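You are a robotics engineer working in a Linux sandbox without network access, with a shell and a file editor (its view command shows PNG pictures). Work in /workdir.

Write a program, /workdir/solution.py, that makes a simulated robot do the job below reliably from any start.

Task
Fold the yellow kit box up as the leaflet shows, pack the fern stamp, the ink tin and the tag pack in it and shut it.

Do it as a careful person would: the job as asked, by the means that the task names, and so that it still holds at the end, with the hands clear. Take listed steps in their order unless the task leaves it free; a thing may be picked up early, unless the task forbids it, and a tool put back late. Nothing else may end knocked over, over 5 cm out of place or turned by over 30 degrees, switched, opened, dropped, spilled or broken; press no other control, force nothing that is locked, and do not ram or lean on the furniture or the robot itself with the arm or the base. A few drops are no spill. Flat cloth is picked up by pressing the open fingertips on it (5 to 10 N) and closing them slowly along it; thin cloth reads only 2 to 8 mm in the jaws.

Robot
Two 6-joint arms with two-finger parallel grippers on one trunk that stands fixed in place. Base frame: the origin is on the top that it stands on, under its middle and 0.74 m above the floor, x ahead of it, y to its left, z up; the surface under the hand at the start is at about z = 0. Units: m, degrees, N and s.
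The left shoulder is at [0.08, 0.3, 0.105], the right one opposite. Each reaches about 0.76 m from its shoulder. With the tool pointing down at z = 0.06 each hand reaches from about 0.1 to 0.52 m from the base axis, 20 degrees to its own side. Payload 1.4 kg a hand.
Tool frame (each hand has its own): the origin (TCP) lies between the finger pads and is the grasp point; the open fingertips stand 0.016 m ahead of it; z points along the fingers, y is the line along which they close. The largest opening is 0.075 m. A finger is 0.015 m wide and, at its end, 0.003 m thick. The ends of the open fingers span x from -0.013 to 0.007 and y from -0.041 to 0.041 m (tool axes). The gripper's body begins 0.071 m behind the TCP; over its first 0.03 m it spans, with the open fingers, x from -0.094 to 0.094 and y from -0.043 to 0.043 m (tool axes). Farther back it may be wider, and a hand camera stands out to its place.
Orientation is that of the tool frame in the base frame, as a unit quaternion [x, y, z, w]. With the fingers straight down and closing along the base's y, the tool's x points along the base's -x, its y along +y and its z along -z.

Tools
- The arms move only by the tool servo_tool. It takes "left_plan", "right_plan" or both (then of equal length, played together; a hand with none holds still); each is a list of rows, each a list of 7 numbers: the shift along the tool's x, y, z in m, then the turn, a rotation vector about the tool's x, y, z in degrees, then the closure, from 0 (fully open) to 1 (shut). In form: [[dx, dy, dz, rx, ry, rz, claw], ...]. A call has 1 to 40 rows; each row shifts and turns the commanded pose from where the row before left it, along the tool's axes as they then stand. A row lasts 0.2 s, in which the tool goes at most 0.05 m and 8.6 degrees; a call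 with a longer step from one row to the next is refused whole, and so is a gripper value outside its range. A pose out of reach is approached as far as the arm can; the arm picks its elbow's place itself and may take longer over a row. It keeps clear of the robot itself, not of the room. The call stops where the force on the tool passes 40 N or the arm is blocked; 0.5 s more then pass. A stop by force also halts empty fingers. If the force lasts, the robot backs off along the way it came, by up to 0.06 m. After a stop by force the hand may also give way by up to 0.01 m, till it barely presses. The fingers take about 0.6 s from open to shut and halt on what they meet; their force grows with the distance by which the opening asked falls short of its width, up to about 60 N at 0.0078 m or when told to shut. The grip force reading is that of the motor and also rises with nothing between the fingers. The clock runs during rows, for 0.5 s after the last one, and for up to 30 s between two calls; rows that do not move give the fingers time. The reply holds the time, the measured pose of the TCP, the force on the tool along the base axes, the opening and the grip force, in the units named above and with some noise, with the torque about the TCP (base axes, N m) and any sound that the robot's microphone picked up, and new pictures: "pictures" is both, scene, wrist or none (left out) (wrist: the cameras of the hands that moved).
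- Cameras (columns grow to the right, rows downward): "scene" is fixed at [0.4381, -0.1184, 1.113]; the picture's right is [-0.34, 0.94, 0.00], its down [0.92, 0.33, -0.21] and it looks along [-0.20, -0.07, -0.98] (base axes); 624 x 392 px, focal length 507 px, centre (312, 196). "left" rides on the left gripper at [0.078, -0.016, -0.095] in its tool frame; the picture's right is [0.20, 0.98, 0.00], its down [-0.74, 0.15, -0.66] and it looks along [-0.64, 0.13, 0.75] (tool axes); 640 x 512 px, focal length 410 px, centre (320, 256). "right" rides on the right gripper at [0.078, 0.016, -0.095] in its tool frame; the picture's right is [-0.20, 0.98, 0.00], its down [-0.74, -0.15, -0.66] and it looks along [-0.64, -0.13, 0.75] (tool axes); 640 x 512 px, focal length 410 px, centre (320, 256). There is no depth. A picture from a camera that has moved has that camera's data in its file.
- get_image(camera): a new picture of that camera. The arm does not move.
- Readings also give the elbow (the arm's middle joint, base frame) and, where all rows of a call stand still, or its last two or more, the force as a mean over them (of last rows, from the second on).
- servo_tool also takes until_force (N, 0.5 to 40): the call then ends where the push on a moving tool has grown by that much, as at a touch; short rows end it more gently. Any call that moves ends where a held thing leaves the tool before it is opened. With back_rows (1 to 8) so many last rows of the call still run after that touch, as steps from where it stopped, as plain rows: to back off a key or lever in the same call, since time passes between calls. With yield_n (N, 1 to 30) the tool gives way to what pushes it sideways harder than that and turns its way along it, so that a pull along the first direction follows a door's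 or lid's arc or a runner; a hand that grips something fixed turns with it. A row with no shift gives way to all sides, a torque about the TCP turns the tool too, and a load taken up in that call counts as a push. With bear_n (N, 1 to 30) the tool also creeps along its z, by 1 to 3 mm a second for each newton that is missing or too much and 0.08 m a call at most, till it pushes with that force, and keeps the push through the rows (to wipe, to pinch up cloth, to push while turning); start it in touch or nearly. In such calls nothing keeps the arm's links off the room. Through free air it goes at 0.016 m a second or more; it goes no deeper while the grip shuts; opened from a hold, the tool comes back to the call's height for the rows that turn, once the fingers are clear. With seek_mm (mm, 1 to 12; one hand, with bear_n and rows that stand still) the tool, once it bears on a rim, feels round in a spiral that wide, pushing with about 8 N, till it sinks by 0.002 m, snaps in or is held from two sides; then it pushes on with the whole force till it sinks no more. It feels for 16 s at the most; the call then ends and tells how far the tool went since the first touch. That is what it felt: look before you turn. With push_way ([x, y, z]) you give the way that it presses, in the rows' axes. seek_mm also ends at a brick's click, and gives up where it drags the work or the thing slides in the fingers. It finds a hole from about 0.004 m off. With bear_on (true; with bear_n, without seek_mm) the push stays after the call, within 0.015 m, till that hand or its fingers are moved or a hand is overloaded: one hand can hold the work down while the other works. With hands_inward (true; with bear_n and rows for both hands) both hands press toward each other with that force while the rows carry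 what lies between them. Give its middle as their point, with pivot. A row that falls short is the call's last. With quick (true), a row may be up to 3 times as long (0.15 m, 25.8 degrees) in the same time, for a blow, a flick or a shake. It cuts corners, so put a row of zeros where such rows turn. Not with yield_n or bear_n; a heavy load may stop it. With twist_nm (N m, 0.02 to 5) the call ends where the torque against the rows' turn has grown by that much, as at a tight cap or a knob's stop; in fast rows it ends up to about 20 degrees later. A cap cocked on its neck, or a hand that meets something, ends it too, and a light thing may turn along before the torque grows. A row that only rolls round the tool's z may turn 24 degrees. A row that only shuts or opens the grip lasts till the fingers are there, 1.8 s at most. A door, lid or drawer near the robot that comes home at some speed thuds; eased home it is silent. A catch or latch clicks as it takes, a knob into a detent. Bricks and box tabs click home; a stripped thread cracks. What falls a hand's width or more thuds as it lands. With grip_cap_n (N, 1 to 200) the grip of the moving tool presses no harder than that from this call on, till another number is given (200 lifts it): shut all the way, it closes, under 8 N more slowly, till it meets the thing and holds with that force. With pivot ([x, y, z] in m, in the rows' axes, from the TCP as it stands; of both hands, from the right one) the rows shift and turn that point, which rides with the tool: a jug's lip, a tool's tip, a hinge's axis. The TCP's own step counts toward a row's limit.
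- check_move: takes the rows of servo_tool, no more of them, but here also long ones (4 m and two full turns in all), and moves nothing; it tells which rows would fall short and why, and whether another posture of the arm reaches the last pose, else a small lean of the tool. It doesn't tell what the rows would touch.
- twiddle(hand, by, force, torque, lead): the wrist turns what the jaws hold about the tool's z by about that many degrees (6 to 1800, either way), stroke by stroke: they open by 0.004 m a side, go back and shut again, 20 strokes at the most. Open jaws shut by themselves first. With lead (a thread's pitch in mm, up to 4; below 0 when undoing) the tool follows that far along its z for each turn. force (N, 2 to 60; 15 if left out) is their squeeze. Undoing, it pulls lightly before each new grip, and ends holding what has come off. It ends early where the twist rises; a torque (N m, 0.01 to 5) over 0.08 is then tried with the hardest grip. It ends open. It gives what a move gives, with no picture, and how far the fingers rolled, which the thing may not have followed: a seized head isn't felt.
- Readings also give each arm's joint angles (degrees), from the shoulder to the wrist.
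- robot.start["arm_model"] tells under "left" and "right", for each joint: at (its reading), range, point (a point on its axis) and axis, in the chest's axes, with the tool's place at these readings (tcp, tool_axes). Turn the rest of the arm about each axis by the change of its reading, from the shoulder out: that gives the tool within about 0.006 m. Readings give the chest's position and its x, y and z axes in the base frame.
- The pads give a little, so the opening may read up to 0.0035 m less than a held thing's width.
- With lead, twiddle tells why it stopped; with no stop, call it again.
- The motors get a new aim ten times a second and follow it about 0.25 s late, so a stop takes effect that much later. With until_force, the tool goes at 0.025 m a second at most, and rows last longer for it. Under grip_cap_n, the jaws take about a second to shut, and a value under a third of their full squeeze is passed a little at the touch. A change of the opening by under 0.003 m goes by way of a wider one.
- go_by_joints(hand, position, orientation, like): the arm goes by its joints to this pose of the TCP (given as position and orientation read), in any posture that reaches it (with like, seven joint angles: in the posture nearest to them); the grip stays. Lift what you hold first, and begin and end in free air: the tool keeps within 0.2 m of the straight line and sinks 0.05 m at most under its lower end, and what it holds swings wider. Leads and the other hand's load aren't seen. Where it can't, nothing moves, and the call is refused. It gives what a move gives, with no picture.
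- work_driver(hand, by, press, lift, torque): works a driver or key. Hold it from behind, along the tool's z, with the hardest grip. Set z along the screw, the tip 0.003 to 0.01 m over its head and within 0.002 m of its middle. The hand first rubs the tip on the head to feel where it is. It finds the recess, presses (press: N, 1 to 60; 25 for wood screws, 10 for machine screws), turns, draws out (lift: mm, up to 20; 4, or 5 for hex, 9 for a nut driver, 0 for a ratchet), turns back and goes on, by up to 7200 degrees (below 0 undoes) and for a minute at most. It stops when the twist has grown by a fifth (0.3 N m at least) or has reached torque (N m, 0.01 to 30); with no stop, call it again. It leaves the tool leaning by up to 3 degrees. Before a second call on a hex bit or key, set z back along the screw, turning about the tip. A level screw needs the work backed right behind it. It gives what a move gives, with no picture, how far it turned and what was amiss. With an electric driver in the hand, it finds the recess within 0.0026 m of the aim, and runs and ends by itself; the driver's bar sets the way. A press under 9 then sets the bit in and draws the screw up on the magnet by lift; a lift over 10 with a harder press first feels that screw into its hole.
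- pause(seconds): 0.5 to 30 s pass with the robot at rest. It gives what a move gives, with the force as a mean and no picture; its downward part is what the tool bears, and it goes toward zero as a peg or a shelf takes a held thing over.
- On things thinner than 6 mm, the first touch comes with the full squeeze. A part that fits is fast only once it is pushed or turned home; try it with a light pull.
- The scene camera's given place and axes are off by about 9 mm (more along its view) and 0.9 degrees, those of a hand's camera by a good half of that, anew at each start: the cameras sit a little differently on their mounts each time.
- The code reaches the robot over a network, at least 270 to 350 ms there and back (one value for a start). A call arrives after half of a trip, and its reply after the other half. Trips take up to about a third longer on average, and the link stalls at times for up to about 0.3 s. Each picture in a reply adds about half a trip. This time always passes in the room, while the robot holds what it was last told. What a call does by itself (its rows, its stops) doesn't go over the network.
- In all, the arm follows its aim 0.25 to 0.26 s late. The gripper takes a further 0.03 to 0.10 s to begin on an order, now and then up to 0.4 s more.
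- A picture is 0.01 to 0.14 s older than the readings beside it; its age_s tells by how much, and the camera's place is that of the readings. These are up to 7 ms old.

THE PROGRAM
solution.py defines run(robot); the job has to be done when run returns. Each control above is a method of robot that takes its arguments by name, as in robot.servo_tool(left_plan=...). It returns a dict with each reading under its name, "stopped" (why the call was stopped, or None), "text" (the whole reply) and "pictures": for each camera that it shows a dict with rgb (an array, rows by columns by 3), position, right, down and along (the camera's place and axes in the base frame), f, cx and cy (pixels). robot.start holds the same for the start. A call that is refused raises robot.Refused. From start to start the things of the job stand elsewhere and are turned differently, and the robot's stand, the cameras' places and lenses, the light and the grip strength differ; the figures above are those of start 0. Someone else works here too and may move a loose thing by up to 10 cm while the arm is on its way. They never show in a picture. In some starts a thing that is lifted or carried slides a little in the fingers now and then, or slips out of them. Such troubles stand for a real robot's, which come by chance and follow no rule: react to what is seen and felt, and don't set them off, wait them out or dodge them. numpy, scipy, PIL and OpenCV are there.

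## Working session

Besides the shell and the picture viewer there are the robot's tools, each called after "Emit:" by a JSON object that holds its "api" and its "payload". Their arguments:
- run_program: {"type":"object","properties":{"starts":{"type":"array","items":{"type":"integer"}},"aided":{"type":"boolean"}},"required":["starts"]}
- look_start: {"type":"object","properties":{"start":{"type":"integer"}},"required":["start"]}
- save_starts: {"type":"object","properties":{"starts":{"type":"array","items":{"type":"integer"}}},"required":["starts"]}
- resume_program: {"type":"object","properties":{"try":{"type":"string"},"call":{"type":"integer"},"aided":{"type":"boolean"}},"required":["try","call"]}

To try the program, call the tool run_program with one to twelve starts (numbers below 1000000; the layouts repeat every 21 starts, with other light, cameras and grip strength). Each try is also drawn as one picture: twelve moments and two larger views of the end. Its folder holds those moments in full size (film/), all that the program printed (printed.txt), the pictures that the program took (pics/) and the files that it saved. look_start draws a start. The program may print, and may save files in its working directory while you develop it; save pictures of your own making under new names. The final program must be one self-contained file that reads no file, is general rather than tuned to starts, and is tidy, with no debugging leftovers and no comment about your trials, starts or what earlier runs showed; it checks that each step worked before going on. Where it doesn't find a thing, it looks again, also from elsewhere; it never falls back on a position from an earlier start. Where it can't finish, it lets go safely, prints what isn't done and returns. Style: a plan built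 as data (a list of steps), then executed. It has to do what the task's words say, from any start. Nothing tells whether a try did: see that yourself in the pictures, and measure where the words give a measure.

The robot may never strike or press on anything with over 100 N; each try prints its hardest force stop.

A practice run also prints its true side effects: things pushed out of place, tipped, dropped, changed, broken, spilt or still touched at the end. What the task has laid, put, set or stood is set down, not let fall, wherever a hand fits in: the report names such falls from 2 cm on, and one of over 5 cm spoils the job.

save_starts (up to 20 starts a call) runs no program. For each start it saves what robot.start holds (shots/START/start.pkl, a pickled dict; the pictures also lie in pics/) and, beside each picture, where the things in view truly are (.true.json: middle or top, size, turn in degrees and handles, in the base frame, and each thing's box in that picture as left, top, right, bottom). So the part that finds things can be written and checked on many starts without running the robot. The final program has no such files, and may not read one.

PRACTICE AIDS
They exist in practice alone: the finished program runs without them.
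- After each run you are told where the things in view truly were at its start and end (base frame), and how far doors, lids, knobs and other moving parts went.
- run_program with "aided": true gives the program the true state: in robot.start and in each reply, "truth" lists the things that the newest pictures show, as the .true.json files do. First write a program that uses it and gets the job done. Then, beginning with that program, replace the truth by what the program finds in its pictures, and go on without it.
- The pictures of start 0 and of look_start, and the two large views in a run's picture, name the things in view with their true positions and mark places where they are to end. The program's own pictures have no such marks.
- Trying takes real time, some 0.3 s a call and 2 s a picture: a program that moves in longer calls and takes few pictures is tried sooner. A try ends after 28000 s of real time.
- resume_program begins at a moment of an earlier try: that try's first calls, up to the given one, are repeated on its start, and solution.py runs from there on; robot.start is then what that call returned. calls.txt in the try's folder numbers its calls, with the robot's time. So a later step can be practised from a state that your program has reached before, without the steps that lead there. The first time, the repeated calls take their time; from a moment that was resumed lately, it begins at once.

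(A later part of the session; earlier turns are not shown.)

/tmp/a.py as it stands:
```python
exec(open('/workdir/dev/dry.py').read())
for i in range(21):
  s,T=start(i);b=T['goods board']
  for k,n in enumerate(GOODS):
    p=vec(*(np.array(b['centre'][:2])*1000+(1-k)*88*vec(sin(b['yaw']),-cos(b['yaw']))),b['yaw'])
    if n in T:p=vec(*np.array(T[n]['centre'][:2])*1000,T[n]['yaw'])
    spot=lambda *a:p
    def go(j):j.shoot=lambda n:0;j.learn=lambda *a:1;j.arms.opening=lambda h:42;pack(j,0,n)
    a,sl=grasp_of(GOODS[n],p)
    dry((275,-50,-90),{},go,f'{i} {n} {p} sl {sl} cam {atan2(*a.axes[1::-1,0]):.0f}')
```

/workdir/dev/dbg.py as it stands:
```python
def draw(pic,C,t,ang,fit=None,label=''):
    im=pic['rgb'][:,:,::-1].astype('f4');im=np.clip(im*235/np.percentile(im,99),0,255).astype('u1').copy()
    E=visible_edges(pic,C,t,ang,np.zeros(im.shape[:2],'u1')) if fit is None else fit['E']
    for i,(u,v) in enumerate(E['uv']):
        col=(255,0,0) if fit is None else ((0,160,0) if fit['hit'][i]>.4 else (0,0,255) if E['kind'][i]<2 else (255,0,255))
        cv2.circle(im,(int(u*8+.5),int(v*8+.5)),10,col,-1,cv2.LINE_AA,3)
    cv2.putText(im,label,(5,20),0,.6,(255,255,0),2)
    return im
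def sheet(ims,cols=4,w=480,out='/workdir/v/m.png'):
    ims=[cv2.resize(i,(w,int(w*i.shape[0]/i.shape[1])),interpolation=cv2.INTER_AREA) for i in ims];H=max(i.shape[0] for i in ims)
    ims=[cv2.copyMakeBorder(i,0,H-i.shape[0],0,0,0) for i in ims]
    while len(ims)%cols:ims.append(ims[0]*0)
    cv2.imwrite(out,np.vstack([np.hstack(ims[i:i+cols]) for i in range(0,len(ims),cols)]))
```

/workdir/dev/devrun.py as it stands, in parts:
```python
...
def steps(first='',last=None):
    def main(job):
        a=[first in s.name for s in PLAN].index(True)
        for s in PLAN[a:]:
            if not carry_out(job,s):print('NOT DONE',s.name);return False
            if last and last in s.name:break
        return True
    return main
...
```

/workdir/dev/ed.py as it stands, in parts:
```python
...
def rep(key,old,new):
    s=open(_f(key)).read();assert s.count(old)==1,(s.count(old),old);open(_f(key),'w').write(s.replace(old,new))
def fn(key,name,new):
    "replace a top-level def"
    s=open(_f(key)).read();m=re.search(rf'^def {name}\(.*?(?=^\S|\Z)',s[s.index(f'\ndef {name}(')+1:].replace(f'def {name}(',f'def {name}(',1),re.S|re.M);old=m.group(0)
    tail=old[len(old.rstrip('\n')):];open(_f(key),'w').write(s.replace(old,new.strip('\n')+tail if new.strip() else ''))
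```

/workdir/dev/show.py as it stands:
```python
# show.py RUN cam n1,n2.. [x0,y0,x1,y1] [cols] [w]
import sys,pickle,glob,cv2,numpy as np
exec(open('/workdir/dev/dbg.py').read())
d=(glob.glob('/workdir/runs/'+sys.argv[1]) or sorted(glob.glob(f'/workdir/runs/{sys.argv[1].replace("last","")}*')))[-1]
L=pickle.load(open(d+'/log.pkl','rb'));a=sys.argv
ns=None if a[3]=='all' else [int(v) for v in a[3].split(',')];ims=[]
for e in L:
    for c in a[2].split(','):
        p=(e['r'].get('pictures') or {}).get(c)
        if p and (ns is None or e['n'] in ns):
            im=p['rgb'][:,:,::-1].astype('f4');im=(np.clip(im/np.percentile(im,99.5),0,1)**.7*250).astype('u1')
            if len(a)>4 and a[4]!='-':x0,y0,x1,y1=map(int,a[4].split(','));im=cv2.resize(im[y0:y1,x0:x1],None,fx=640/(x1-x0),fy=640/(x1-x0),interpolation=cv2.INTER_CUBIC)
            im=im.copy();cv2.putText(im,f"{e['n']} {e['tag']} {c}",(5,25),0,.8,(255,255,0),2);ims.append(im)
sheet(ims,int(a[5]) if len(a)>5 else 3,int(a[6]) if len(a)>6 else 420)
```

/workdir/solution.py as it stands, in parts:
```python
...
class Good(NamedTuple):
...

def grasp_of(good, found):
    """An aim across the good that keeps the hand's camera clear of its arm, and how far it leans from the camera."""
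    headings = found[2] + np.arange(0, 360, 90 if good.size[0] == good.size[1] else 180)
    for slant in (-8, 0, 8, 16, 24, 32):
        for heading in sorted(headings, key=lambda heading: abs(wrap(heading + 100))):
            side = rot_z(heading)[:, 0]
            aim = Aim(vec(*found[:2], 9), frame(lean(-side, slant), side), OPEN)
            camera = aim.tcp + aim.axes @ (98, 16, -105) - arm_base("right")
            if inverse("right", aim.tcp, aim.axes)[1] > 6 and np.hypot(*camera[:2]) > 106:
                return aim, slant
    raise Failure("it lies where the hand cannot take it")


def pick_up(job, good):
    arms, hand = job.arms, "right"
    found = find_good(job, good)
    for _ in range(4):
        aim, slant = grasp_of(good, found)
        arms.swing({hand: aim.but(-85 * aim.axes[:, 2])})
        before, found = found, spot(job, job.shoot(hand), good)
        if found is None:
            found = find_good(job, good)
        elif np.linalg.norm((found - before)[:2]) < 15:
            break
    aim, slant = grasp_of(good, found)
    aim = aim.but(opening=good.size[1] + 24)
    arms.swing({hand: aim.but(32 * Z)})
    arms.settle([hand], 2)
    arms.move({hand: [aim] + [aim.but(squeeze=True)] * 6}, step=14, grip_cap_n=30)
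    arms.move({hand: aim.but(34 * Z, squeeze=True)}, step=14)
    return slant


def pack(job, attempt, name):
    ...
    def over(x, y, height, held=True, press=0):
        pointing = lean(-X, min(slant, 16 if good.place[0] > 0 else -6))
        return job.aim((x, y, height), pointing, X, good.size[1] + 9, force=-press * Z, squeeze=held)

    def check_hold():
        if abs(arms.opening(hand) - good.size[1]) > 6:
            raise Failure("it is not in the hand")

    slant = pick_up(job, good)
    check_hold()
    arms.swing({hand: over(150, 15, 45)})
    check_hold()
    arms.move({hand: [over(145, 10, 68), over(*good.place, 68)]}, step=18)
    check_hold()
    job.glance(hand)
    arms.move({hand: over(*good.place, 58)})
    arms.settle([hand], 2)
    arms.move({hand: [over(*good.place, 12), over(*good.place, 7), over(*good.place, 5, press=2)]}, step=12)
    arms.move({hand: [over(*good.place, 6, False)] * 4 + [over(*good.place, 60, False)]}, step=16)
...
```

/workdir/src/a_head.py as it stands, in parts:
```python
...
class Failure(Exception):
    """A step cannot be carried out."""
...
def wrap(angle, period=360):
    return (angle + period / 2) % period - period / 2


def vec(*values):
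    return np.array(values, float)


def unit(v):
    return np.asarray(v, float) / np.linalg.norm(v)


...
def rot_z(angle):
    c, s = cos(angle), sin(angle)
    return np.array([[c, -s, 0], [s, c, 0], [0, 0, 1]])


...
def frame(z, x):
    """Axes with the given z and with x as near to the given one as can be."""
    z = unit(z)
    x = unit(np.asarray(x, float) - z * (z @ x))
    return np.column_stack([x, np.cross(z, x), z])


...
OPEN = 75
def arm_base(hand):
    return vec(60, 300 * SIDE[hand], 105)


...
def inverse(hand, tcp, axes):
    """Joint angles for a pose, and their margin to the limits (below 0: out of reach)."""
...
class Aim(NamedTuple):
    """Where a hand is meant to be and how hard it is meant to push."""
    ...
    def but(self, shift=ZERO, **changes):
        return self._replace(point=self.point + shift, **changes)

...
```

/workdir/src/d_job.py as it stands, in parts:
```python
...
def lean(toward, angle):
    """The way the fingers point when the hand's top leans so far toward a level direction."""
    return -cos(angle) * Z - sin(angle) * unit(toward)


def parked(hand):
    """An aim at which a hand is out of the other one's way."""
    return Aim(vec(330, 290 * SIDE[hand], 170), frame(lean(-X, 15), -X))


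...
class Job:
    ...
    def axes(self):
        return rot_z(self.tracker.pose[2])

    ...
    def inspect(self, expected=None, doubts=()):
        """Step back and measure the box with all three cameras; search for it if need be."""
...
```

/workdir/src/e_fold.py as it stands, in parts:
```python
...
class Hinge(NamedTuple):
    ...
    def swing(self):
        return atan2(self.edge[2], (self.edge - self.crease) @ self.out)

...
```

```bash
cd /workdir; cat src/a_head.py
```

```text
"""Fold the kit box, pack the three goods into it and shut it.

Lengths are in mm, angles in degrees and forces in N.  The box frame lies in the
middle of the box's base, with x toward its right side, y toward the lid and z up.
"""
import re
from contextlib import suppress
from typing import NamedTuple

import cv2
import numpy as np
from scipy.spatial.transform import Rotation

X, Y, Z = np.eye(3)
ZERO = np.zeros(3)
HANDS = ("left", "right")
SIDE = {"left": 1, "right": -1}
OTHER = {"left": "right", "right": "left"}


class Failure(Exception):
    """A step cannot be carried out."""


# ---------------------------------------------------------------- geometry

def sin(angle):
    return np.sin(np.radians(angle))


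def cos(angle):
    return np.cos(np.radians(angle))


def atan2(y, x):
    return np.degrees(np.arctan2(y, x))


def wrap(angle, period=360):
    return (angle + period / 2) % period - period / 2


def vec(*values):
    return np.array(values, float)


def unit(v):
    return np.asarray(v, float) / np.linalg.norm(v)


def rot_x(angle):
    c, s = cos(angle), sin(angle)
    return np.array([[1, 0, 0], [0, c, -s], [0, s, c]])


def rot_y(angle):
    c, s = cos(angle), sin(angle)
    return np.array([[c, 0, s], [0, 1, 0], [-s, 0, c]])


def rot_z(angle):
    c, s = cos(angle), sin(angle)
    return np.array([[c, -s, 0], [s, c, 0], [0, 0, 1]])


def turn(rotvec):
    return Rotation.from_rotvec(np.radians(rotvec)).as_matrix()


def rotvec_of(matrix):
    return np.degrees(Rotation.from_matrix(matrix).as_rotvec())


def frame(z, x):
    """Axes with the given z and with x as near to the given one as can be."""
    z = unit(z)
    x = unit(np.asarray(x, float) - z * (z @ x))
    return np.column_stack([x, np.cross(z, x), z])


def orthonormal(matrix):
    u, _, v = np.linalg.svd(matrix)
    return u @ v


# ---------------------------------------------------------------- the arms

JOINT_RANGE = np.array([[-148, 173], [-88, 118], [2, 175], [-88, 88], [2, 178], [-118, 118]], float)
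JOINT_STIFFNESS = vec(63, 85, 80, 11, 11, 10) * 1000    # N mm / rad
JOINT_FRICTION = vec(.17, .48, .38, .17, .26, .26)      # how far a joint trails its command
UPPER_ARM, FOREARM, WRIST = vec(0, 0, 264), vec(245, 0, 60), vec(74, 0, 0)
WRIST_TO_TCP = vec(44, 0, 166.3)                        # tool axes
MOST_GIVE = 125                                         # an arm this far behind its command is not yet blocked
FINGERTIP = 16
OPEN = 75


def arm_base(hand):
    return vec(60, 300 * SIDE[hand], 105)


def arm_links(hand, q):
    """Shoulder, elbow, both wrist points and TCP, and the tool's axes."""
    side = SIDE[hand]
    axes = rot_z(-side * q[0])
    points = [arm_base(hand) + 20 * axes[:, 0]]
    for pitch, link in ((q[1], UPPER_ARM), (q[2] - 90, FOREARM), (q[3], WRIST)):
        axes = axes @ rot_y(pitch)
        points.append(points[-1] + axes @ link)
    axes = axes @ rot_z(side * (q[4] - 90)) @ rot_x(-side * q[5]) @ rot_y(90)
    return points + [points[-1] + axes @ WRIST_TO_TCP], axes


def forward(hand, q):
    points, axes = arm_links(hand, q)
    return points[-1], axes


def inverse(hand, tcp, axes):
    """Joint angles for a pose, and their margin to the limits (below 0: out of reach)."""
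    side = SIDE[hand]
    wrist = tcp - axes @ WRIST_TO_TCP - arm_base(hand)
    azimuth = atan2(wrist[1], wrist[0])
    local = rot_z(-azimuth) @ axes @ rot_y(-90)
    pitch = atan2(-local[2, 0], local[0, 0])
    yaw = np.degrees(np.arcsin(np.clip(local[1, 0], -1, 1)))
    rest = rot_z(-yaw) @ rot_y(-pitch) @ local
    out = np.hypot(*wrist[:2]) - 20 - WRIST[0] * cos(pitch)
    up = wrist[2] + WRIST[0] * sin(pitch)
    a, b = UPPER_ARM[2], np.linalg.norm(FOREARM)
    stretch = (out * out + up * up - a * a - b * b) / (2 * a * b)
    bend = np.degrees(np.arccos(np.clip(stretch, -1, 1)))
    shoulder = atan2(out, up) - atan2(b * sin(bend), a + b * cos(bend))
    elbow = bend + atan2(FOREARM[2], FOREARM[0])
    q = vec(-side * azimuth, shoulder, elbow, pitch - shoulder - elbow + 90,
            90 + side * yaw, -side * atan2(rest[2, 1], rest[1, 1]))
    return q, min((q - JOINT_RANGE[:, 0]).min(), (JOINT_RANGE[:, 1] - q).min(), (.97 - stretch) * 100)


def jacobian(hand, q, offset):
    """Shift of a point of the tool per radian of each joint."""
    def place(angles):
        tcp, axes = forward(hand, angles)
        return tcp + axes @ offset
    here = place(q)
    return np.column_stack([(place(q + .01 * d) - here) / np.radians(.01) for d in np.eye(6)])


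def read_pose(reply, hand):
    return (np.array(reply[hand + "_position"]) * 1000,
            Rotation.from_quat(reply[hand + "_orientation"]).as_matrix())


def read_joints(reply, hand):
    return inverse(hand, *read_pose(reply, hand))[0]


class Aim(NamedTuple):
    """Where a hand is meant to be and how hard it is meant to push."""
    point: np.ndarray           # a fingertip, or the middle between the two
    axes: np.ndarray
    opening: float = 0
    finger: float = 0           # the fingertip at point: 1 or -1 along the tool's y
    force: np.ndarray = ZERO
    squeeze: bool = False       # the jaws are told to shut, whatever their opening

    @property
    def offset(self):
        return vec(0, self.finger * self.opening / 2, FINGERTIP)

    @property
    def tcp(self):
        return self.point - self.axes @ self.offset

    def but(self, shift=ZERO, **changes):
        return self._replace(point=self.point + shift, **changes)

    def joints(self, hand):
        """The joint angles to ask for, so that the soft arm gives the force at the point."""
        aim = self
        hinge = unit(np.cross(Z, arm_base(hand) - self.point))
        for _ in range(10):     # where the wrist falls short, the hand rolls back or leans toward its shoulder
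            q, margin = inverse(hand, aim.tcp, aim.axes)
            if margin > 2:
                break
            axis = SIDE[hand] * np.sign(q[5]) * aim.axes[:, 2] if abs(q[5]) > JOINT_RANGE[5, 1] - 2 else hinge
            aim = aim.but(axes=turn(axis * min(6, 2.5 - margin)) @ aim.axes)
        else:
            raise Failure(f"the {hand} hand cannot reach {self.point.round()}")
        if self.force.any():
            q = q + np.degrees(jacobian(hand, q, self.offset).T @ self.force / JOINT_STIFFNESS)
        return q

    def toward(self, goal, share):
        start = self.tcp + self.axes @ self._replace(finger=goal.finger).offset
        return goal._replace(
            point=start + (goal.point - start) * share,
            axes=self.axes @ turn(rotvec_of(self.axes.T @ goal.axes) * share),
            opening=self.opening + (goal.opening - self.opening) * share,
            force=self.force + (goal.force - self.force) * share)


class Arms:
    """Moves the hands, making up for joint offsets, sag and friction."""

    def __init__(self, robot):
        self.robot = robot
        self.reply = robot.start
        self.offsets = {hand: np.zeros(6) for hand in HANDS}    # true minus read angles
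        self.jaws = {hand: OPEN for hand in HANDS}
        self.command, self.aim, self.joints, self.sag, self.heading = {}, {}, {}, {}, {}
        self.heard = ""
        for hand in HANDS:
            self.rest(hand)

    def true_joints(self, hand):
        return read_joints(self.reply, hand) + self.offsets[hand]

    def opening(self, hand):
        return self.reply[hand + "_width"] * 1000

    def force(self, hand):
        return np.array(self.reply[hand + "_contact_force"])

    def actual(self, hand):
        """Where the point that was last aimed has got to."""
        tcp, axes = forward(hand, self.true_joints(hand))
        return tcp + axes @ self.aim[hand].offset

    def rest(self, hand):
        """Take the pose that the hand has as its aim."""
        self.command[hand] = read_pose(self.reply, hand)
        self.joints[hand] = self.true_joints(hand)
        self.sag[hand] = self.heading[hand] = np.zeros(6)
        tcp, axes = forward(hand, self.joints[hand])
        self.aim[hand] = Aim(tcp + FINGERTIP * axes[:, 2], axes, self.jaws[hand])

    def move(self, paths, step=25, **options):
        """Lead the hands along straight lines through their aims, in step with each other."""
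        paths = {hand: [path] if isinstance(path, Aim) else path for hand, path in paths.items()}
        rows = {hand: [] for hand in paths}
        last = {hand: self.aim[hand] for hand in paths}
        for i in range(max(map(len, paths.values()))):
            goals = {hand: path[min(i, len(path) - 1)] for hand, path in paths.items()}
            count = max(max(self._row_count(hand, last[hand].joints(hand), goal.joints(hand), step),
                            int(abs(goal.opening - last[hand].opening) * 2 / step))
                        for hand, goal in goals.items())
            for hand, goal in goals.items():
                for k in range(1, count + 1):
                    aim = last[hand].toward(goal, k / count)
                    rows[hand].append((aim.joints(hand), 0 if aim.squeeze else aim.opening))
            last = goals
        self._play(rows, last, options)

    def swing(self, goals):
        """Take the hands through free air to their aims by turning the joints evenly."""
        ends = {hand: goal.joints(hand) for hand, goal in goals.items()}
        count = 1
        while True:
            ways = {hand: np.linspace(self.joints[hand], end, count + 1) for hand, end in ends.items()}
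            if all(self._row_count(hand, a, b, 35) == 1
                   for hand, way in ways.items() for a, b in zip(way, way[1:])):
                break
            count += 1 + count // 6
        self._play({hand: [(q, 0 if goal.squeeze else goal.opening) for q in ways[hand][1:]]
                    for hand, goal in goals.items()}, goals, {})

    def settle(self, hands, within=1.5):
        """In free air, work off what the hands lack to their aims."""
        for _ in range(3):
            off = [h for h in hands if np.linalg.norm(self.actual(h) - self.aim[h].point) > within]
            if not off:
                return
            for hand in off:
                asked = inverse(hand, *self.command[hand])[0] - JOINT_FRICTION * self.heading[hand]
                self.sag[hand] = np.clip(asked - read_joints(self.reply, hand), -2.5, 2.5)
            self.move({hand: self.aim[hand] for hand in off})

    def wait(self, seconds):
        self._receive(self.robot.pause(seconds=seconds))

    @staticmethod
    def _row_count(hand, start, end, step):
        (p, a), (q, b) = forward(hand, start), forward(hand, end)
        return int(max(np.linalg.norm(q - p) / step, np.linalg.norm(rotvec_of(a.T @ b)) / min(7, step / 2))) + 1

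    def _row(self, hand, q, jaws):
        self.heading[hand] = np.clip(self.heading[hand] + (q - self.joints[hand]) / .25, -1, 1)
        self.joints[hand] = q
        q = q - self.offsets[hand] + self.sag[hand] + JOINT_FRICTION * self.heading[hand]
        goal, goal_axes = forward(hand, np.clip(q, JOINT_RANGE[:, 0] + .5, JOINT_RANGE[:, 1] - .5))
        tcp, axes = self.command[hand]
        shift, twist = axes.T @ (goal - tcp), rotvec_of(axes.T @ goal_axes)
        scale = 1 / max(1, np.linalg.norm(shift) / 49, np.linalg.norm(twist) / 8.5)
        self.command[hand] = tcp + axes @ shift * scale, axes @ turn(twist * scale)
        if abs(jaws - self.jaws[hand]) > 3.2 or jaws in (0, OPEN):   # smaller changes open the jaws first
            self.jaws[hand] = jaws
        return [*(shift * scale / 1000).tolist(), *(twist * scale).tolist(),
                float(np.clip(1 - self.jaws[hand] / OPEN, 0, 1))]

    def _play(self, rows, goals, options):
        self.aim.update(goals)
        while count := len(next(iter(rows.values()))):
            plans = {hand + "_plan": [self._row(hand, *row) for row in way[:40]] for hand, way in rows.items()}
            self._receive(self.robot.servo_tool(**plans, **options))
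            stop = self.reply["stopped"] or ""
            slipped = re.search(r"row (\d+).*left the tool", stop)
            if (stop and not slipped) or "out of reach" in self.reply["text"]:
                raise Failure(f"a move fell short: {stop or 'out of reach'}")
            for hand in HANDS if slipped else ():       # card that gives way in the jaws halts both arms
                self.command[hand] = read_pose(self.reply, hand)
                rows.setdefault(hand, [(self.joints[hand], self.jaws[hand])] * count)
            played = min(int(slipped[1]), max(1, count - 3)) if slipped else 40
            rows = {hand: way[played:] for hand, way in rows.items()}

    def _receive(self, reply):
        self.reply = reply
        self.heard += reply["text"]
```

```bash
cd /workdir; cat src/d_job.py; cat dev/devrun.py; cat dev/b.py; cat o
```

```text
# ---------------------------------------------------------------- the job

def lean(toward, angle):
    """The way the fingers point when the hand's top leans so far toward a level direction."""
    return -cos(angle) * Z - sin(angle) * unit(toward)


def parked(hand):
    """An aim at which a hand is out of the other one's way."""
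    return Aim(vec(330, 290 * SIDE[hand], 170), frame(lean(-X, 15), -X))


def sweep(name, angles):
    return [{name: angle} for angle in angles]


class Job:
    """The robot, and what it knows about the box."""

    WATCH = {"left": ((-60, 200, 150), -40), "right": ((-100, -140, 150), 25)}   # place and heading

    def __init__(self, robot):
        self.robot = robot
        self.arms = Arms(robot)
        self.tracker = Tracker(robot.start)
        self.obstacles = None
        self.packed = set()
        self.room_to_left = 0       # the table is free up to this y

    @property
    def folds(self):
        return self.tracker.folds

    @property
    def axes(self):
        return rot_z(self.tracker.pose[2])

    def point(self, local):
        return vec(*self.tracker.pose[:2], 0) + self.axes @ local

    def aim(self, point, pointing, camera_side, opening=0, finger=ZERO, force=ZERO, squeeze=False):
        """An aim told in the box frame; finger picks the fingertip that lies that way."""
        axes = frame(pointing, camera_side)
        return Aim(self.point(point), self.axes @ axes, opening, np.sign(axes[:, 1] @ finger),
                   self.axes @ force, squeeze)

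    def shoot(self, name):
        return Shot(name, self.robot.get_image(camera=name)["pictures"][name], self.arms.reply)

    def learn(self, shots, doubts=(), reach=50):
        seen = self.tracker.update(shots, doubts, reach) > .5
        self.arms.offsets = {hand: self.tracker.state[where] for hand, where in Tracker.OFFSETS.items()}
        return seen

    def glance(self, hand, moved=()):
        """Take the box's place, and the folds that have moved, anew from a hand that is about to work on it."""
        before = self.tracker.pose.copy()
        self.tracker.expect_pose(5)
        self.tracker.expect_folds({name: self.folds[name] + 4 for name in moved}, 8)
        if not self.learn([self.shoot(hand)], [sweep(name, range(0, 50, 4)) for name in moved]) \
                or np.linalg.norm(self.tracker.pose - before) > 20:
            raise Failure("the box is not where it was")

    def watch(self, hand, centre=None):
        """The aim from which a hand overlooks the work."""
        if centre is None:
            centre = vec(max(self.tracker.pose[0], 270), self.tracker.pose[1], 0)
        place, heading = self.WATCH[hand]
        back = -rot_z(heading)[:, 0]
        return Aim(np.clip(centre, (240, -160, 0), (350, -20, 0)) + place, frame(lean(back, 12), back))

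    def stand_back(self, hands=HANDS):
        self.arms.swing({hand: self.watch(hand) for hand in hands})

    def inspect(self, expected=None, doubts=()):
        """Step back and measure the box with all three cameras; search for it if need be."""
        self.stand_back()
        self.arms.wait(.5)
        shots = [self.shoot(name) for name in ("scene", *HANDS)]
        self.tracker.expect_folds(expected or {})
        self.tracker.expect_pose(12)
        if not self.learn(shots, doubts):
            self.tracker.search(shots[0])
            if not self.learn(shots, doubts):
                raise Failure("the box cannot be made out")

    def let_go(self):
        """Take the pressure off, open the hands and lift them clear."""
        arms = self.arms
        for hand in HANDS:
            arms.rest(hand)
            if arms.opening(hand) > 1:
                arms.move({hand: [arms.aim[hand].but(opening=min(OPEN, arms.opening(hand) + 14))] * 3})
        for hand in 2 * sorted(HANDS, key=lambda hand: -arms.aim[hand].point[2]):
            aim = arms.aim[hand]
            out = aim.but(-aim.axes[:, 2] * np.clip(110 - aim.point[2], 0, 85))
            rise = max(0, 150 - out.point[2])
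            with suppress(Failure):     # the other hand may be in the way until it is lifted
                arms.move({hand: [out, out.but(rise * (Z + .5 * SIDE[hand] * Y))]})
            arms.rest(hand)


# ---------------------------------------------------------------- finding and placing the blank

WORK = vec(320, -62, -90)           # the box is folded with its lid away from the robot
LID_WORK = vec(200, -62, -90)       # here the lid too lies on the table
PACKING = vec(275, -50, -90)        # and here a hand fits between the box and the robot
TABLE_X = 425                       # the table reaches at least this far
BLANK_MIDDLE = 55 * Y
STRAIGHT = 3                        # a route begins with so many poses in a straight line


def obstacle_map(job, shot):
    """What stands on the table besides the blank."""
    camera = job.tracker.camera(shot)
    x, y = np.meshgrid(GRID_X, GRID_Y, indexing="ij")
    blank = grown(camera.cover(shot.light.shape, [
        outline @ job.axes.T + job.point(ZERO) for outline in panel_corners(job.folds)]), 2)
    free_view = from_above(shot.hidden | blank, camera, outside=1) == 0
    colour = np.log(from_above(shot.rgb, camera) + 5)
    colour -= np.median(colour[free_view & (np.abs(x - 240) < 170) & (np.abs(y + 80) < 220)], 0)
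    things = ((np.ptp(colour, axis=2) > .3) | (colour.mean(2) < -.36)) & (x < TABLE_X)
    things |= (from_above(shot.yellow, camera) > .5) & (x < TABLE_X + 40)
    things = cv2.morphologyEx((things & free_view).astype("u1"), cv2.MORPH_OPEN, np.ones((4, 4)))
    return cv2.morphologyEx(things, cv2.MORPH_CLOSE, np.ones((15, 15))) > 0


def find_blank(job, attempt):
    """Find the blank from above, then learn the errors of the arms and cameras on it."""
    arms, tracker = job.arms, job.tracker
    aside = {"left": (330, 330 + 30 * attempt, 200), "right": (170 - 40 * attempt, -620, 200)}
    for hand, place in aside.items():
        back = (arm_base(hand) - place) * (1, 1, 0)
        aside[hand] = Aim(vec(*place), frame(lean(back, 25), back), OPEN)
    arms.move({hand: arms.aim[hand].but(50 * Z) for hand in HANDS})
    arms.swing(aside)
    scene = job.shoot("scene")
    if tracker.search(scene) < .7 or not job.learn([scene], reach=24):
        raise Failure("the flat box is not to be seen")
    for hand in HANDS:
        shots = []
        nearest = next(y for y in range(60 * SIDE[hand] - 40, 900, 10)
                       if np.linalg.norm((job.point(y * Y) - arm_base(hand))[:2]) > 255)
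        for target, height, swivel in ((0, 130, 0), (70, 90, -30), (30, 70, 35)):
            centre = job.point((nearest + target) * Y)
            back = unit((arm_base(hand) - centre) * (1, 1, 0))
            camera_side = rot_z(swivel * SIDE[hand]) @ back
            view = Aim(centre + 20 * camera_side + height * Z, frame(lean(back, 16), camera_side), OPEN)
            if not shots:
                arms.swing({hand: view.but(50 * Z)})
            arms.move({hand: [view] * 3})
            shots.append(job.shoot(hand))
        tracker.fit_mount(hand, shots)
        if not job.learn(shots, reach=110):
            raise Failure(f"the {hand} hand's camera does not make out the box")
        arms.move({hand: view.but(80 * Z)})
        arms.swing({hand: job.watch(hand).but(70 * Y * (hand == "left"))})
    job.obstacles = obstacle_map(job, scene)
    blocked = job.obstacles[(GRID_X > 150) & (GRID_X < TABLE_X)].sum(0) > 3
    job.room_to_left = GRID_Y[blocked & (GRID_Y > 30)].min(initial=400)


def route(job, goal):
    """Poses that draw the blank straight out from what may lie on its lid, then take it to a goal by a free way."""
    def hazard(part, margin):
        distance = cv2.distanceTransform((~(job.obstacles & part)).astype("u1"), cv2.DIST_L2, 5) * CELL
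        return np.maximum(1 - distance / margin, 0) ** 2

    start = job.tracker.pose
    angle = wrap(goal[2] - start[2])
    yaws = start[2] + angle * np.r_[np.zeros(STRAIGHT + 1), np.linspace(0, 1, int(abs(angle) / 7) + 2), 1, 1]
    left, right = hazard(GRID_Y > 60, 60), hazard(GRID_Y <= 60, 24)
    xs, ys = GRID_X[::2], GRID_Y[::2]
    cost = (xs[:, None] - start[0]) ** 2. + (ys - start[1]) ** 2.
    sideways = (xs[:, None] - start[0]) * cos(start[2]) + (ys - start[1]) * sin(start[2])
    costs = []
    for number, yaw in enumerate(yaws):
        for axis in (0, 1):
            cost = np.min([np.roll(cost, k, axis) + .25 * k * k for k in range(-8, 9)], 0)
        flat = number <= STRAIGHT
        outline = stencil([corners @ rot_z(yaw).T for corners in panel_corners(job.folds)], 330)
        beyond = xs + (rot_z(yaw) @ BLANK_MIDDLE)[0] - (TABLE_X - 45)
        cost = cost + overlap((12 if flat else 4) * left + 8 * right, outline)[::2, ::2] \
            + 40 * np.maximum(beyond, 0)[:, None] + flat * sideways ** 2
        costs.append(cost)
    poses = [vec(*goal[:2], yaws[-1])]
    for yaw, cost in zip(yaws[::-1], costs[::-1]):
        away = ((xs[:, None] - poses[0][0]) ** 2 + (ys - poses[0][1]) ** 2) / (2 * CELL) ** 2
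        row, column = np.unravel_index((cost + .25 * away).argmin(), cost.shape)
        poses.insert(0, vec(xs[row], ys[column], yaw))
    poses = np.array([start] + poses[1:])
    poses[1:-1] = (poses[:-2] + 2 * poses[1:-1] + poses[2:]) / 4
    return poses


def slide(job, poses, y=0, camera_side=-Y):
    """Hold the box by its right side wall and take it through the poses; in a turn its lid is raised."""
    arms, hand = job.arms, "right"
    flare = 90 - job.folds["right side"]

    def astride(height, opening, x=SIDE_X):
        return job.aim((x, y, height), -Z, camera_side, opening)

    middle = SIDE_X + 30 * sin(flare)
    arms.swing({"left": parked("left")})
    arms.swing({hand: astride(110, 44, middle)})
    job.glance(hand)
    arms.move({hand: astride(62, 44, middle)}, grip_cap_n=30)
    arms.settle([hand], 3)
    arms.move({hand: [astride(14, 44, middle), astride(14, 20, middle)] + [astride(14, 0)] * 3}, step=14)
    if not 0 < arms.opening(hand) < 7:
        raise Failure("the side wall is not in the hand")
    path = []
    for number, pose in enumerate(poses):
        job.tracker.expect_pose(10, pose)
        raised = (number > STRAIGHT) * np.clip(abs(pose[2] - poses[-1][2]) / 25 - .3, 0, 1)
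        tilt = rot_x(9 * raised) @ rot_y((flare + 5) * raised)
        path.append(job.aim(tilt @ (SIDE_X, y, 17) + 42 * raised * Z, tilt @ -Z, tilt @ camera_side))
    arms.move({hand: path}, step=8)
    arms.move({hand: [astride(14, 0), astride(14, 20, SIDE_X + 3), astride(14, 44, middle),
                      astride(110, 44, middle)]}, step=14)
    job.inspect({"right side": 90 - flare})


def fitted(job, goal, room):
    """A pose moved to the right as far as it takes to have that much room on its left."""
    return vec(goal[0], np.clip(job.room_to_left - room, goal[1] - 55, goal[1]), goal[2])


def lies_at(job, goal, room):
    error = wrap(job.tracker.pose - fitted(job, goal, room), vec(9000, 9000, 360))
    return (np.abs(error) < (14, 12, 4)).all()


def place_box(job, attempt, goal, room):
    start, goal = job.tracker.pose, fitted(job, goal, room)
    slide(job, route(job, goal) if abs(goal[2] - start[2]) > 10 else np.linspace(start, goal, 4))


import traceback,zlib
def _short(n):return {'flap':'LF','left wing':'LLW','right wing':'RLW'}.get(n) or ''.join(w[0] for w in n.split()).upper()
def _snap(job):
    cp=lambda o,*skip:{k:v for k,v in o.__dict__.items() if k not in skip}
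    a=cp(job.arms,'robot','reply','heard');a['aim']={h:tuple(v) for h,v in a['aim'].items()};t=cp(job.tracker)
    for k in('mounts','given_mounts'):t[k]={h:tuple(v) for h,v in t[k].items()}
    return zlib.compress(pickle.dumps((cp(job,'robot','arms','tracker'),a,t,job.robot.T)))
def _restore(blob,robot):
    j,a,t,T=pickle.loads(zlib.decompress(blob));job=Job.__new__(Job);job.__dict__.update({'packed':set(),**j});job.robot=robot
    job.arms=Arms.__new__(Arms);job.arms.__dict__.update(a,robot=robot,heard='',aim={h:Aim(*v) for h,v in a['aim'].items()})
    job.tracker=Tracker.__new__(Tracker);job.tracker.__dict__.update(t,**{k:{h:Camera(*v) for h,v in t[k].items()} for k in('mounts','given_mounts')})
    if robot:robot.T={**T,**robot.T};robot.shown={k:np.atleast_1d(v) for k,v in robot.T.items()};job.arms.reply=robot.start if 'left_position' in robot.start else robot.pause(seconds=.5)
    return job
_final_run=run;_learn=Job.learn;_update=Tracker.update;_carry=carry_out
def run(robot,resume=None,main=None,out='out.txt',quiet=False):
    resume=resume or globals().get('RESUME');main=main or globals().get('MAIN');so=sys.stdout
    if out:sys.stdout=open(out,'w')
    tap=Tap(robot,resume[0] if resume else 0);tap.quiet=quiet;job=_restore(resume[1],tap) if resume else Job(tap);tap.keep=lambda:_snap(job);fits=[]
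    def update(s,shots,doubts=(),reach=50):
        f0=s.folds;sd=dict(zip(FOLDS,np.diag(s.cov)[s.ANGLES]**.5));fits.append(dict(n=tap.n,k=len(shots),keep=_snap(job),doubts=doubts,reach=reach))
        sh=_update(s,shots,doubts,reach);T=dict(tap.T);o=''
        if 'IW' in T and 'WT' in T:T['IW']=T['IW']+T['WT']
        e=wrap(s.pose-T['box'][[0,1,3]]) if 'box' in T else s.pose
        for n,v in s.folds.items():
            t=T.get(_short(n))
            if sd[n]>3 or (t is not None and abs(t-v)>4):o+=f" {_short(n)}~{v:.0f}"+(f"({t:.0f})" if t is not None and abs(t-v)>2 else '')
        if o or sh<.7 or ('box' in T and np.abs(e).max()>3) or ('box' not in T and len(shots)>2):print(f"   @{tap.n} see{len(shots)} {sh:.2f} {e[0]:.1f},{e[1]:.1f},{e[2]:.1f}{o}")
        return sh
    Tracker.update=update
    def learn(s,*a,**k):r=_learn(s,*a,**k);tap.fresh=_snap(job);return r
    Job.learn=learn
    def carry(job,step):
        if tap.log:tap.log[-1]['keep']=_snap(job)
        if 'HOOK' in globals():HOOK(job,step)
        print(f'== @{tap.n} {step.name}');return _carry(job,step._replace(tries=min(step.tries,globals().get('TRIES',2))))
    globals()['carry_out']=carry
    try:(main or steps())(job)
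    except Exception:print(traceback.format_exc()[-700:])
    finally:
        if tap.log:tap.log[-1]['keep']=_snap(job)
        print(f'== @{tap.n} end t={job.arms.reply["t"]}')
        if out:pickle.dump(tap.log,open('log.pkl','wb'));pickle.dump(fits,open('fits.pkl','wb'));sys.stdout.close();sys.stdout=so
    return job
def steps(first='',last=None):
    def main(job):
        a=[first in s.name for s in PLAN].index(True)
        for s in PLAN[a:]:
            if not carry_out(job,s):print('NOT DONE',s.name);return False
            if last and last in s.name:break
        return True
    return main
def P(job,label,hand,*keys):
    T=job.robot.T;b=T['box'];B=rot_z(b[3]);O=vec(b[0],b[1],0);A=job.arms;f=lambda v,d=1:','.join(f'{a:.{d}f}' for a in v)
    print(f"#{job.robot.n} t{A.reply['t']:.0f} {label} act {f((A.actual(hand)-O)@B)} lag {f((A.aim[hand].point-A.actual(hand))@B,0)} z {f((forward(hand,A.true_joints(hand))[1][:,2]@B*57.3)[:2],0)} F {f(A.force(hand)@B,0)} w{A.opening(hand):.1f} g{A.reply[hand+'_grip_force']:.0f} box {f(b[[0,1,3]],0)}",*[f'{k}={T.get(k,0):.1f}' for k in keys])
def stepwise(job,*K,hands=('right',),skip=('hold_down','settle','rub_up','lift_edge')):
    A=job.arms
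    def move(s,paths,step=25,**o):
        h=list(paths)[0]
        if len(paths)>1 or h not in hands or inspect.stack(0)[1].function in skip:return _move(s,paths,step,**o)
        p=paths[h];p=[p] if isinstance(p,Aim) else p;q=job.robot.quiet;job.robot.quiet=True;i=0
        while i<len(p):
            n=1
            while i+n<len(p) and p[i+n] is p[i]:n+=1
            try:_move(s,{h:p[i:i+n]},step,**o)
            finally:P(job,'',h,*K);print(*[l+'\n' for l in s.reply['text'].split('\n') if any(w in l.lower() for w in('sound','click','heard'))],end='')
            i+=n
        job.robot.quiet=q
    Arms.move=move
_move=Arms.move
# b.py [-r RUN CALL] [first [last]] | [-x exp.py]
import sys,pickle,glob
a=sys.argv[1:];src=''.join(open(f).read() for f in sorted(glob.glob('/workdir/src/*.py')))
if a[:1]!=['final']:
    src+=''.join(open('/workdir/dev/'+f).read() for f in('tap.py','devrun.py'))
    if a[:1]==['-r']:
        e=[e for e in pickle.load(open(sorted(glob.glob(f'/workdir/runs/{a[1]}*'))[0]+'/log.pkl','rb')) if e['n']==int(a[2])][0];src+=f"RESUME=({e['n']},{e['keep']!r})\n";a=a[3:]
    src+=open('/workdir/dev/'+a[1]).read() if a[:1]==['-x'] else f"MAIN=steps(*{a!r})\n"
open('/workdir/solution.py','w').write(src);compile(src,'s','exec')
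#!/bin/bash
cd /workdir; d=$(ls -d runs/* | tail -1); echo $d; tail -n +${1:-1} $d/out.txt | cut -c1-230; grep -v '^$' $d/printed.txt | tail -5 | cut -c1-300
```

```bash
cd /workdir; cat dev/ed.py; cat > /tmp/p.py <<'EOF'
exec(open('/workdir/dev/ed.py').read())
fn('g','grasp_of','''def grasp_of(good, found):
    """An aim across the good that keeps the hand's camera clear of its arm, and how far it leans from the camera."""
    headings = found[2] + np.arange(0, 360, 90 if good.size[0] == good.size[1] else 180)
    choices = [(slant, heading) for slant in (-8, 0, 8, 16, 24, 32) for heading in headings]
    for slant, heading in sorted(choices, key=lambda choice: 7 * choice[0] + abs(wrap(choice[1] + 100))):
        side = rot_z(heading)[:, 0]
        aim = Aim(vec(*found[:2], 9), frame(lean(-side, slant), side), OPEN)
        camera = aim.tcp + aim.axes @ (98, 16, -105) - arm_base("right")
        if inverse("right", aim.tcp, aim.axes)[1] > 6 and np.hypot(*camera[:2]) > 106:
            return aim, slant
    raise Failure("it lies where the hand cannot take it")


def swing_wide(arms, goal):
    """Swing the right hand round far enough out for its camera to pass its arm's foot."""
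    for aim in (arms.aim["right"], goal):
        out = (aim.point - arm_base("right")) * (1, 1, 0)
        if np.linalg.norm(out) < 240:
            arms.swing({"right": aim.but(250 * unit(out) - out)})
    arms.swing({"right": goal})
''')
rep('g','arms.swing({hand: aim.but(-85 * aim.axes[:, 2])})','swing_wide(arms, aim.but(-85 * aim.axes[:, 2]))')
rep('g','arms.swing({hand: over(150, 15, 45)})','swing_wide(arms, over(150, 15, 45))')
rep('g','''    slant = pick_up(job, good)
''','''    arms.swing({"left": parked("left")})
    slant = pick_up(job, good)
''')
EOF
python3 /tmp/p.py; python3 /tmp/a.py | sed 's/(275, -50, -90)//' | cut -c1-170
```

```text
# helpers for editing the sources
import re,glob
def _f(key):return glob.glob(f'/workdir/src/{key}_*.py')[0]
def rep(key,old,new):
    s=open(_f(key)).read();assert s.count(old)==1,(s.count(old),old);open(_f(key),'w').write(s.replace(old,new))
def fn(key,name,new):
    "replace a top-level def"
    s=open(_f(key)).read();m=re.search(rf'^def {name}\(.*?(?=^\S|\Z)',s[s.index(f'\ndef {name}(')+1:].replace(f'def {name}(',f'def {name}(',1),re.S|re.M);old=m.group(0)
    tail=old[len(old.rstrip('\n')):];open(_f(key),'w').write(s.replace(old,new.strip('\n')+tail if new.strip() else ''))
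0 fern stamp [ 366. -485.   89.] sl -8 cam 179  
0 ink tin [ 278. -484.   89.] sl -8 cam 89  
0 tag pack [ 190. -483.   89.] sl -8 cam 89  
1 fern stamp [ 327. -405.  101.] sl -8 cam -169  
1 ink tin [ 240. -422.  101.] sl -8 cam 101  
1 tag pack [ 154. -438.  101.] sl 8 cam 101  pick_up camr 110 
2 fern stamp [ 325. -439.   84.] sl -8 cam -96  
2 ink tin [ 237. -429.   84.] sl 0 cam -96  
2 tag pack [ 150. -420.   84.] sl 16 cam -96  swing_wide leanr -4 ; pack leanr -2 
3 fern stamp [ 338. -431.   91.] sl 0 cam -89  
3 ink tin [ 250. -433.   91.] sl 8 cam -89  
3 tag pack [ 162. -435.   91.] sl -8 cam 91  
4 fern stamp [ 355. -437.   76.] sl -8 cam -104  
4 ink tin [ 269. -416.   76.] sl -8 cam -104  
4 tag pack [ 184. -394.   76.] sl -8 cam -104  
5 fern stamp [ 439. -330.   85.] sl -8 cam -95  
5 ink tin [ 351. -322.   85.] sl -8 cam -95  
5 tag pack [ 263. -314.   85.] sl -8 cam -95  
6 fern stamp [ 337. -471.   87.] sl 0 cam -93  
6 ink tin [ 249. -465.   87.] sl -8 cam 87  
6 tag pack [ 161. -460.   87.] sl -8 cam 87  
7 fern stamp [ 378. -389.   90.] sl -8 cam -90  
7 ink tin [ 290. -390.   90.] sl -8 cam -90  
7 tag pack [ 202. -390.   90.] sl 0 cam -90  
8 fern stamp [ 346. -433.   84.] sl -8 cam -96  
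8 ink tin [ 258. -424.   84.] sl 0 cam -96  
8 tag pack [ 171. -414.   84.] sl 8 cam -96  
9 fern stamp [ 301. -481.   72.] sl -8 cam -108  
9 ink tin [ 217. -455.   72.] sl 0 cam -108  
9 tag pack [ 133. -428.   72.] sl 8 cam -108  swing_wide leanr -3 
10 fern stamp [ 402. -389.   90.] sl -8 cam -90  
10 ink tin [ 314. -389.   90.] sl -8 cam -90  
10 tag pack [ 226. -389.   90.] sl 0 cam -90  
11 fern stamp [ 327. -436.   90.] sl 0 cam -90  
11 ink tin [ 239. -437.   90.] sl 8 cam -90  
11 tag pack [ 151. -437.   90.] sl -8 cam 90  swing_wide camr 108 ; pick_up camr 109 
12 fern stamp [ 371. -436.   90.] sl -8 cam -90  
12 ink tin [ 283. -436.   90.] sl 8 cam -90  
12 tag pack [ 195. -435.   90.] sl -8 cam 90  
13 fern stamp [ 335. -438.   88.] sl -8 cam -92  
13 ink tin [ 247. -435.   88.] sl 8 cam -92  
13 tag pack [ 159. -432.   88.] sl -8 cam 88  
14 fern stamp [ 349. -435.   92.] sl 0 cam -88  
14 ink tin [ 261. -438.   92.] sl 8 cam -88  
14 tag pack [ 173. -442.   92.] sl -8 cam 92  
15 fern stamp [ 382. -492.   89.] sl -8 cam 179  
15 ink tin [ 294. -490.   89.] sl -8 cam 89  
15 tag pack [ 206. -488.   89.] sl -8 cam 89  
16 fern stamp [ 303. -438.   89.] sl 0 cam -91  
16 ink tin [ 215. -436.   89.] sl -8 cam 89  
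FAIL the right hand cannot reach [ 128. -399.   87.]
16 tag pack [ 127. -434.   89.] sl 24 cam -91  swing_wide leanr -8 
17 fern stamp [ 306. -429.   92.] sl 0 cam -88  
17 ink tin [ 218. -433.   92.] sl -8 cam 92  
FAIL the right hand cannot reach [ 129. -401.   87.]
17 tag pack [ 130. -436.   92.] sl 24 cam -88  swing_wide leanr -12 
18 fern stamp [ 339. -434.   91.] sl 0 cam -89  
18 ink tin [ 251. -435.   91.] sl 8 cam -89  
18 tag pack [ 163. -436.   91.] sl -8 cam 91  
19 fern stamp [ 364. -483.   89.] sl -8 cam 179  
19 ink tin [ 276. -482.   89.] sl -8 cam 89  
19 tag pack [ 188. -481.   89.] sl -8 cam 89  
20 fern stamp [ 339. -431.   95.] sl -8 cam -175  
20 ink tin [ 251. -438.   95.] sl -8 cam 95  
20 tag pack [ 163. -446.   95.] sl -8 cam 95  swing_wide camr 110 
```

```bash
cd /workdir; cat > /tmp/p.py <<'EOF'
exec(open('/workdir/dev/ed.py').read())
rep('g','''        if inverse("right", aim.tcp, aim.axes)[1] > 6 and np.hypot(*camera[:2]) > 106:
''','''        margins = [inverse("right", aim.tcp - back * aim.axes[:, 2], aim.axes)[1] for back in (0, 85)]
        if margins[0] > 6 and margins[1] > -2 and np.hypot(*camera[:2]) > 106:
''')
EOF
python3 /tmp/p.py; python3 /tmp/a.py | sed 's/(275, -50, -90)//' | cut -c1-170 | grep -E 'FAIL|lean|camr|arms|mast|sl (16|24|32)'
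cat > dev/e11.py <<'EOF'
def MAIN(job):
    steps('pack the fern','pack the tag')(job)
    job.inspect()
EOF
cat dev/tap.py; python3 dev/b.py -r 058 515 -x e11.py
```

```text
1 tag pack [ 154. -438.  101.] sl 8 cam 101  pick_up camr 110 
2 tag pack [ 150. -420.   84.] sl 16 cam -96  swing_wide leanr -4 ; pack leanr -2 
9 tag pack [ 133. -428.   72.] sl 8 cam -108  swing_wide leanr -3 
11 tag pack [ 151. -437.   90.] sl -8 cam 90  swing_wide camr 108 ; pick_up camr 109 
FAIL the right hand cannot reach [ 128. -399.   87.]
16 tag pack [ 127. -434.   89.] sl 24 cam -91  swing_wide leanr -8 
FAIL the right hand cannot reach [ 129. -401.   87.]
17 tag pack [ 130. -436.   92.] sl 24 cam -88  swing_wide leanr -12 
20 tag pack [ 163. -446.   95.] sl -8 cam 95  swing_wide camr 110 
import sys,pickle,inspect
class Tap:
    "logs every call"
    def __init__(s,robot,n=0):
        s.robot=robot;s.start=robot.start;s.Refused=robot.Refused;s.n=n;s.log=[];s.T={};s.shown={};s.quiet=False;s.lastc={};s.keep=s.fresh=None;s.truth(s.start)
    def truth(s,r):
        o=''
        for t in sorted(r.get('truth',[]),key=lambda t:t['name']):
            n=t['name']
            if 'now' in t and 'yellow' in n:k=''.join(w[0] for w in n.split()[3:]).upper();v=np.array([t['now']]);s.T[k]=t['now']
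            elif n in('yellow kit box','fern stamp','ink tin','tag pack','goods board','yellow t-shirt'):k=n.split()[-1];v=s.T[k]=np.array([*np.array(t['centre'])*1000,t.get('yaw',0),t.get('tilt',0)])
            else:continue
            if k not in s.shown:s.shown[k]=v if len(v)>1 else v*0
            if np.abs(s.shown[k]-v).max()>(1.4 if len(v)>1 or abs(v[0])>3 or k[-1]=='E' else .6):o+=f" {k}={','.join(f'{a:.0f}' for a in v.round()+0)}";s.shown[k]=v
        return o
    def __getattr__(s,name):
        if name.startswith('__') or name=='robot':raise AttributeError(name)
        def call(**k):
            st=[f for f in inspect.stack(0)[1:] if f.function not in('_play','move','swing','wait','<module>','<listcomp>','shoot','<dictcomp>')];tag=st[0].function
            if s.log and s.keep and s.log[-1]['tag']!='x' and s.fresh:s.log[-1]['keep']=s.fresh
            s.fresh=None;r=getattr(s.robot,name)(**k);s.n+=1;o=f"#{s.n} {tag} t{r.get('t',0):.0f}"
            for h in('left','right'):
                if h+'_plan' in k:o+=f" {h[0]}F{','.join(f'{a:.0f}' for a in np.round(r[h+'_contact_force'])+0)} w{r[h+'_width']*1000:.0f}"
            tr=s.truth(r);c={a:round(v) for a,v in r.get('contacts',{}).items() if any(p in a for p in('root','body','motor','rod','cam','wrist','fore','upper','mast','mount','shirt')) and a!='shirt-table'}
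            c,s.lastc={a:v for a,v in c.items() if v>s.lastc.get(a,0)*1.5+1},c
            snd=[l for l in r.get('text','').split('\n') if any(w in l.lower() for w in('sound','click','thud','heard'))]
            if not s.quiet and (tr or c or snd or r.get('stopped')):print(o,tr,c or '',r.get('stopped') or '',*snd)
            s.log.append(dict(n=s.n,tag=tag,r=r,T=dict(s.T),line=o,keep=s.keep and s.keep()));return r
        return call
```

Emit:
{"api": "resume_program", "payload": {"try": "058_start7", "call": 515, "aided": true}}

```text
start 7: the program ran to its end; ended at 1127 s after 47 calls; force stops 0; side effects: kit stamp was dropped, not set down; fern stamp was let fall 6 cm into its place; picture: runs/059_start7/film.png
truly, at the start (base frame, m): yellow kit box middle [0.264, -0.109, 0.002], turned 32.0 degrees; fern stamp middle [0.378, -0.389, 0.015], turned 90.0 degrees; yellow kit box inside top [0.263, -0.108, 0.003], turned 32.0 degrees; ink tin middle [0.29, -0.39, 0.015], turned 90.0 degrees; tag pack middle [0.202, -0.39, 0.015], turned 90.0 degrees; yellow kit box inner wall middle [0.346, -0.241, 0.002], turned to 0.0 degrees (shut 90.0, open 0.0); yellow t-shirt middle [0.3, 0.234, 0.032], its own corners (two of the hem, then the upper outer ends) [[0.332, 0.212, 0.001], [0.332, 0.232, 0.003], [0.284, 0.324, 0.001], [0.364, 0.172, 0.006]], the middle of its top edge [0.189, 0.2, 0.004], 21% lying open; yellow kit box wall top middle [0.332, -0.218, 0.002], turned to -0.0 degrees (shut 90.0, open 0.0); yellow kit box front wall middle [0.317, -0.195, 0.002], turned to -0.0 degrees (shut 90.0, open 0.0); goods board middle [0.29, -0.39, 0.003], turned 90.0 degrees; yellow kit box right front ear middle [0.412, -0.138,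 0.002], turned to -0.0 degrees (shut 90.0, open 0.0); yellow kit box left front ear middle [0.224, -0.255, 0.002], turned to -0.0 degrees (shut 90.0, open 0.0); yellow kit box right lid wing middle [0.243, 0.113, 0.002], turned to 0.0 degrees (shut 90.0, open 0.0); yellow kit box right side middle [0.357, -0.051, 0.002], turned to 0.0 degrees (shut 90.0, open 0.0); yellow kit box left side middle [0.17, -0.168, 0.002], turned to 0.0 degrees (shut 90.0, open 0.0); yellow kit box right back ear middle [0.304, 0.034, 0.002], turned to 0.0 degrees (shut 90.0, open 0.0)
truly, at the end (base frame, m): yellow kit box middle [0.281, -0.053, 0.002], turned -94.0 degrees; fern stamp middle [0.279, -0.018, 0.012], turned 87.0 degrees; yellow kit box inside top [0.283, -0.053, 0.003], turned -94.0 degrees; ink tin middle [0.29, -0.39, 0.015], turned 90.0 degrees; tag pack middle [0.202, -0.39, 0.015], turned 90.0 degrees; yellow t-shirt middle [0.3, 0.234, 0.032], its own corners (two of the hem, then the upper outer ends) [[0.332, 0.212, 0.001], [0.332, 0.232, 0.003], [0.284, 0.324, 0.001], [0.364, 0.172, 0.006]], the middle of its top edge [0.188, 0.2, 0.004], 21% lying open; yellow kit box right side middle [0.276, -0.14, 0.026], turned to 90.2 degrees (shut 90.0, open 0.0); yellow kit box wall top middle [0.207, -0.049, 0.05], turned to 80.2 degrees (shut 90.0, open 0.0); yellow kit box left side middle [0.286, 0.033, 0.026], turned to 91.2 degrees (shut 90.0, open 0.0); yellow kit box left front ear middle [0.211, 0.008, 0.025], turned to 89.6 degrees (shut 90.0, open 0.0); yellow kit box inner wall middle [0.211, -0.049, 0.027], turned to 98.8 degrees (shut 90.0, open 0.0); yellow kit box front wall middle [0.204, -0.049, 0.026], turned to 89.5 degrees (shut 90.0, open 0.0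); yellow kit box right back ear middle [0.351, -0.117, 0.025], turned to 88.7 degrees (shut 90.0, open 0.0); yellow kit box left lid wing middle [0.423, 0.03, 0.107], turned to 58.6 degrees (shut 90.0, open 0.0); yellow kit box right lid wing middle [0.413, -0.155, 0.106], turned to 52.0 degrees (shut 90.0, open 0.0); yellow kit box left back ear middle [0.357, 0.001, 0.025], turned to 90.5 degrees (shut 90.0, open 0.0)
truly, parts that move: yellow kit box inner wall turns from 90 (shut) to 0 (open) degrees: 0 at the start, 0 to 99.1 on the way, 98.8 at the end; yellow kit box wall top turns from 90 (shut) to 0 (open) degrees: -0 at the start, -0 to 80.2 on the way, 80.2 at the end; yellow kit box front wall turns from 90 (shut) to 0 (open) degrees: -0 at the start, -0 to 89.5 on the way, 89.5 at the end; yellow kit box right front ear turns from 90 (shut) to 0 (open) degrees: -0 at the start, -0 to -0 on the way, -0 at the end; yellow kit box left front ear turns from 90 (shut) to 0 (open) degrees: -0 at the start, -0 to 89.6 on the way, 89.6 at the end; yellow kit box right lid wing turns from 90 (shut) to 0 (open) degrees: 0 at the start, 0 to 94.3 on the way, 52 at the end; yellow kit box right side turns from 90 (shut) to 0 (open) degrees: 0 at the start, 0 to 90.5 on the way, 90.2 at the end; yellow kit box left side turns from 90 (shut) to 0 (open) degrees: 0 at the start, 0 to 91.4 on the way, 91.2 at the end
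```

```bash
cd /workdir; ./o; python3 dev/show.py 059 right all - 4 400
```

```text
runs/059_start7
== @515 pack the fern stamp
#523 pick_up t1073 rF-1,0,0 w43  stamp=376,-389,15,90,0  
#524 pick_up t1074 rF-1,0,-1 w43  stamp=378,-389,47,90,1  
#525 swing_wide t1077 rF1,0,0 w43  stamp=287,-204,52,87,1  
#526 pack t1080 rF-1,-2,0 w43  stamp=279,-18,73,87,1  
   @527 see1 0.49 -6.5,2.9,0.7
pack the fern stamp: the box is not where it was
#528 let_go t1083 rF1,0,0 w57  stamp=279,-18,12,87,0  
   @537 see3 0.94 -6.4,2.6,0.7
pack the fern stamp: it is not to be seen
   @557 see3 0.94 -6.8,2.9,0.7
NOT DONE pack the fern stamp
   @562 see3 0.95 -6.8,3.0,0.8
== @562 end t=1125.5
```

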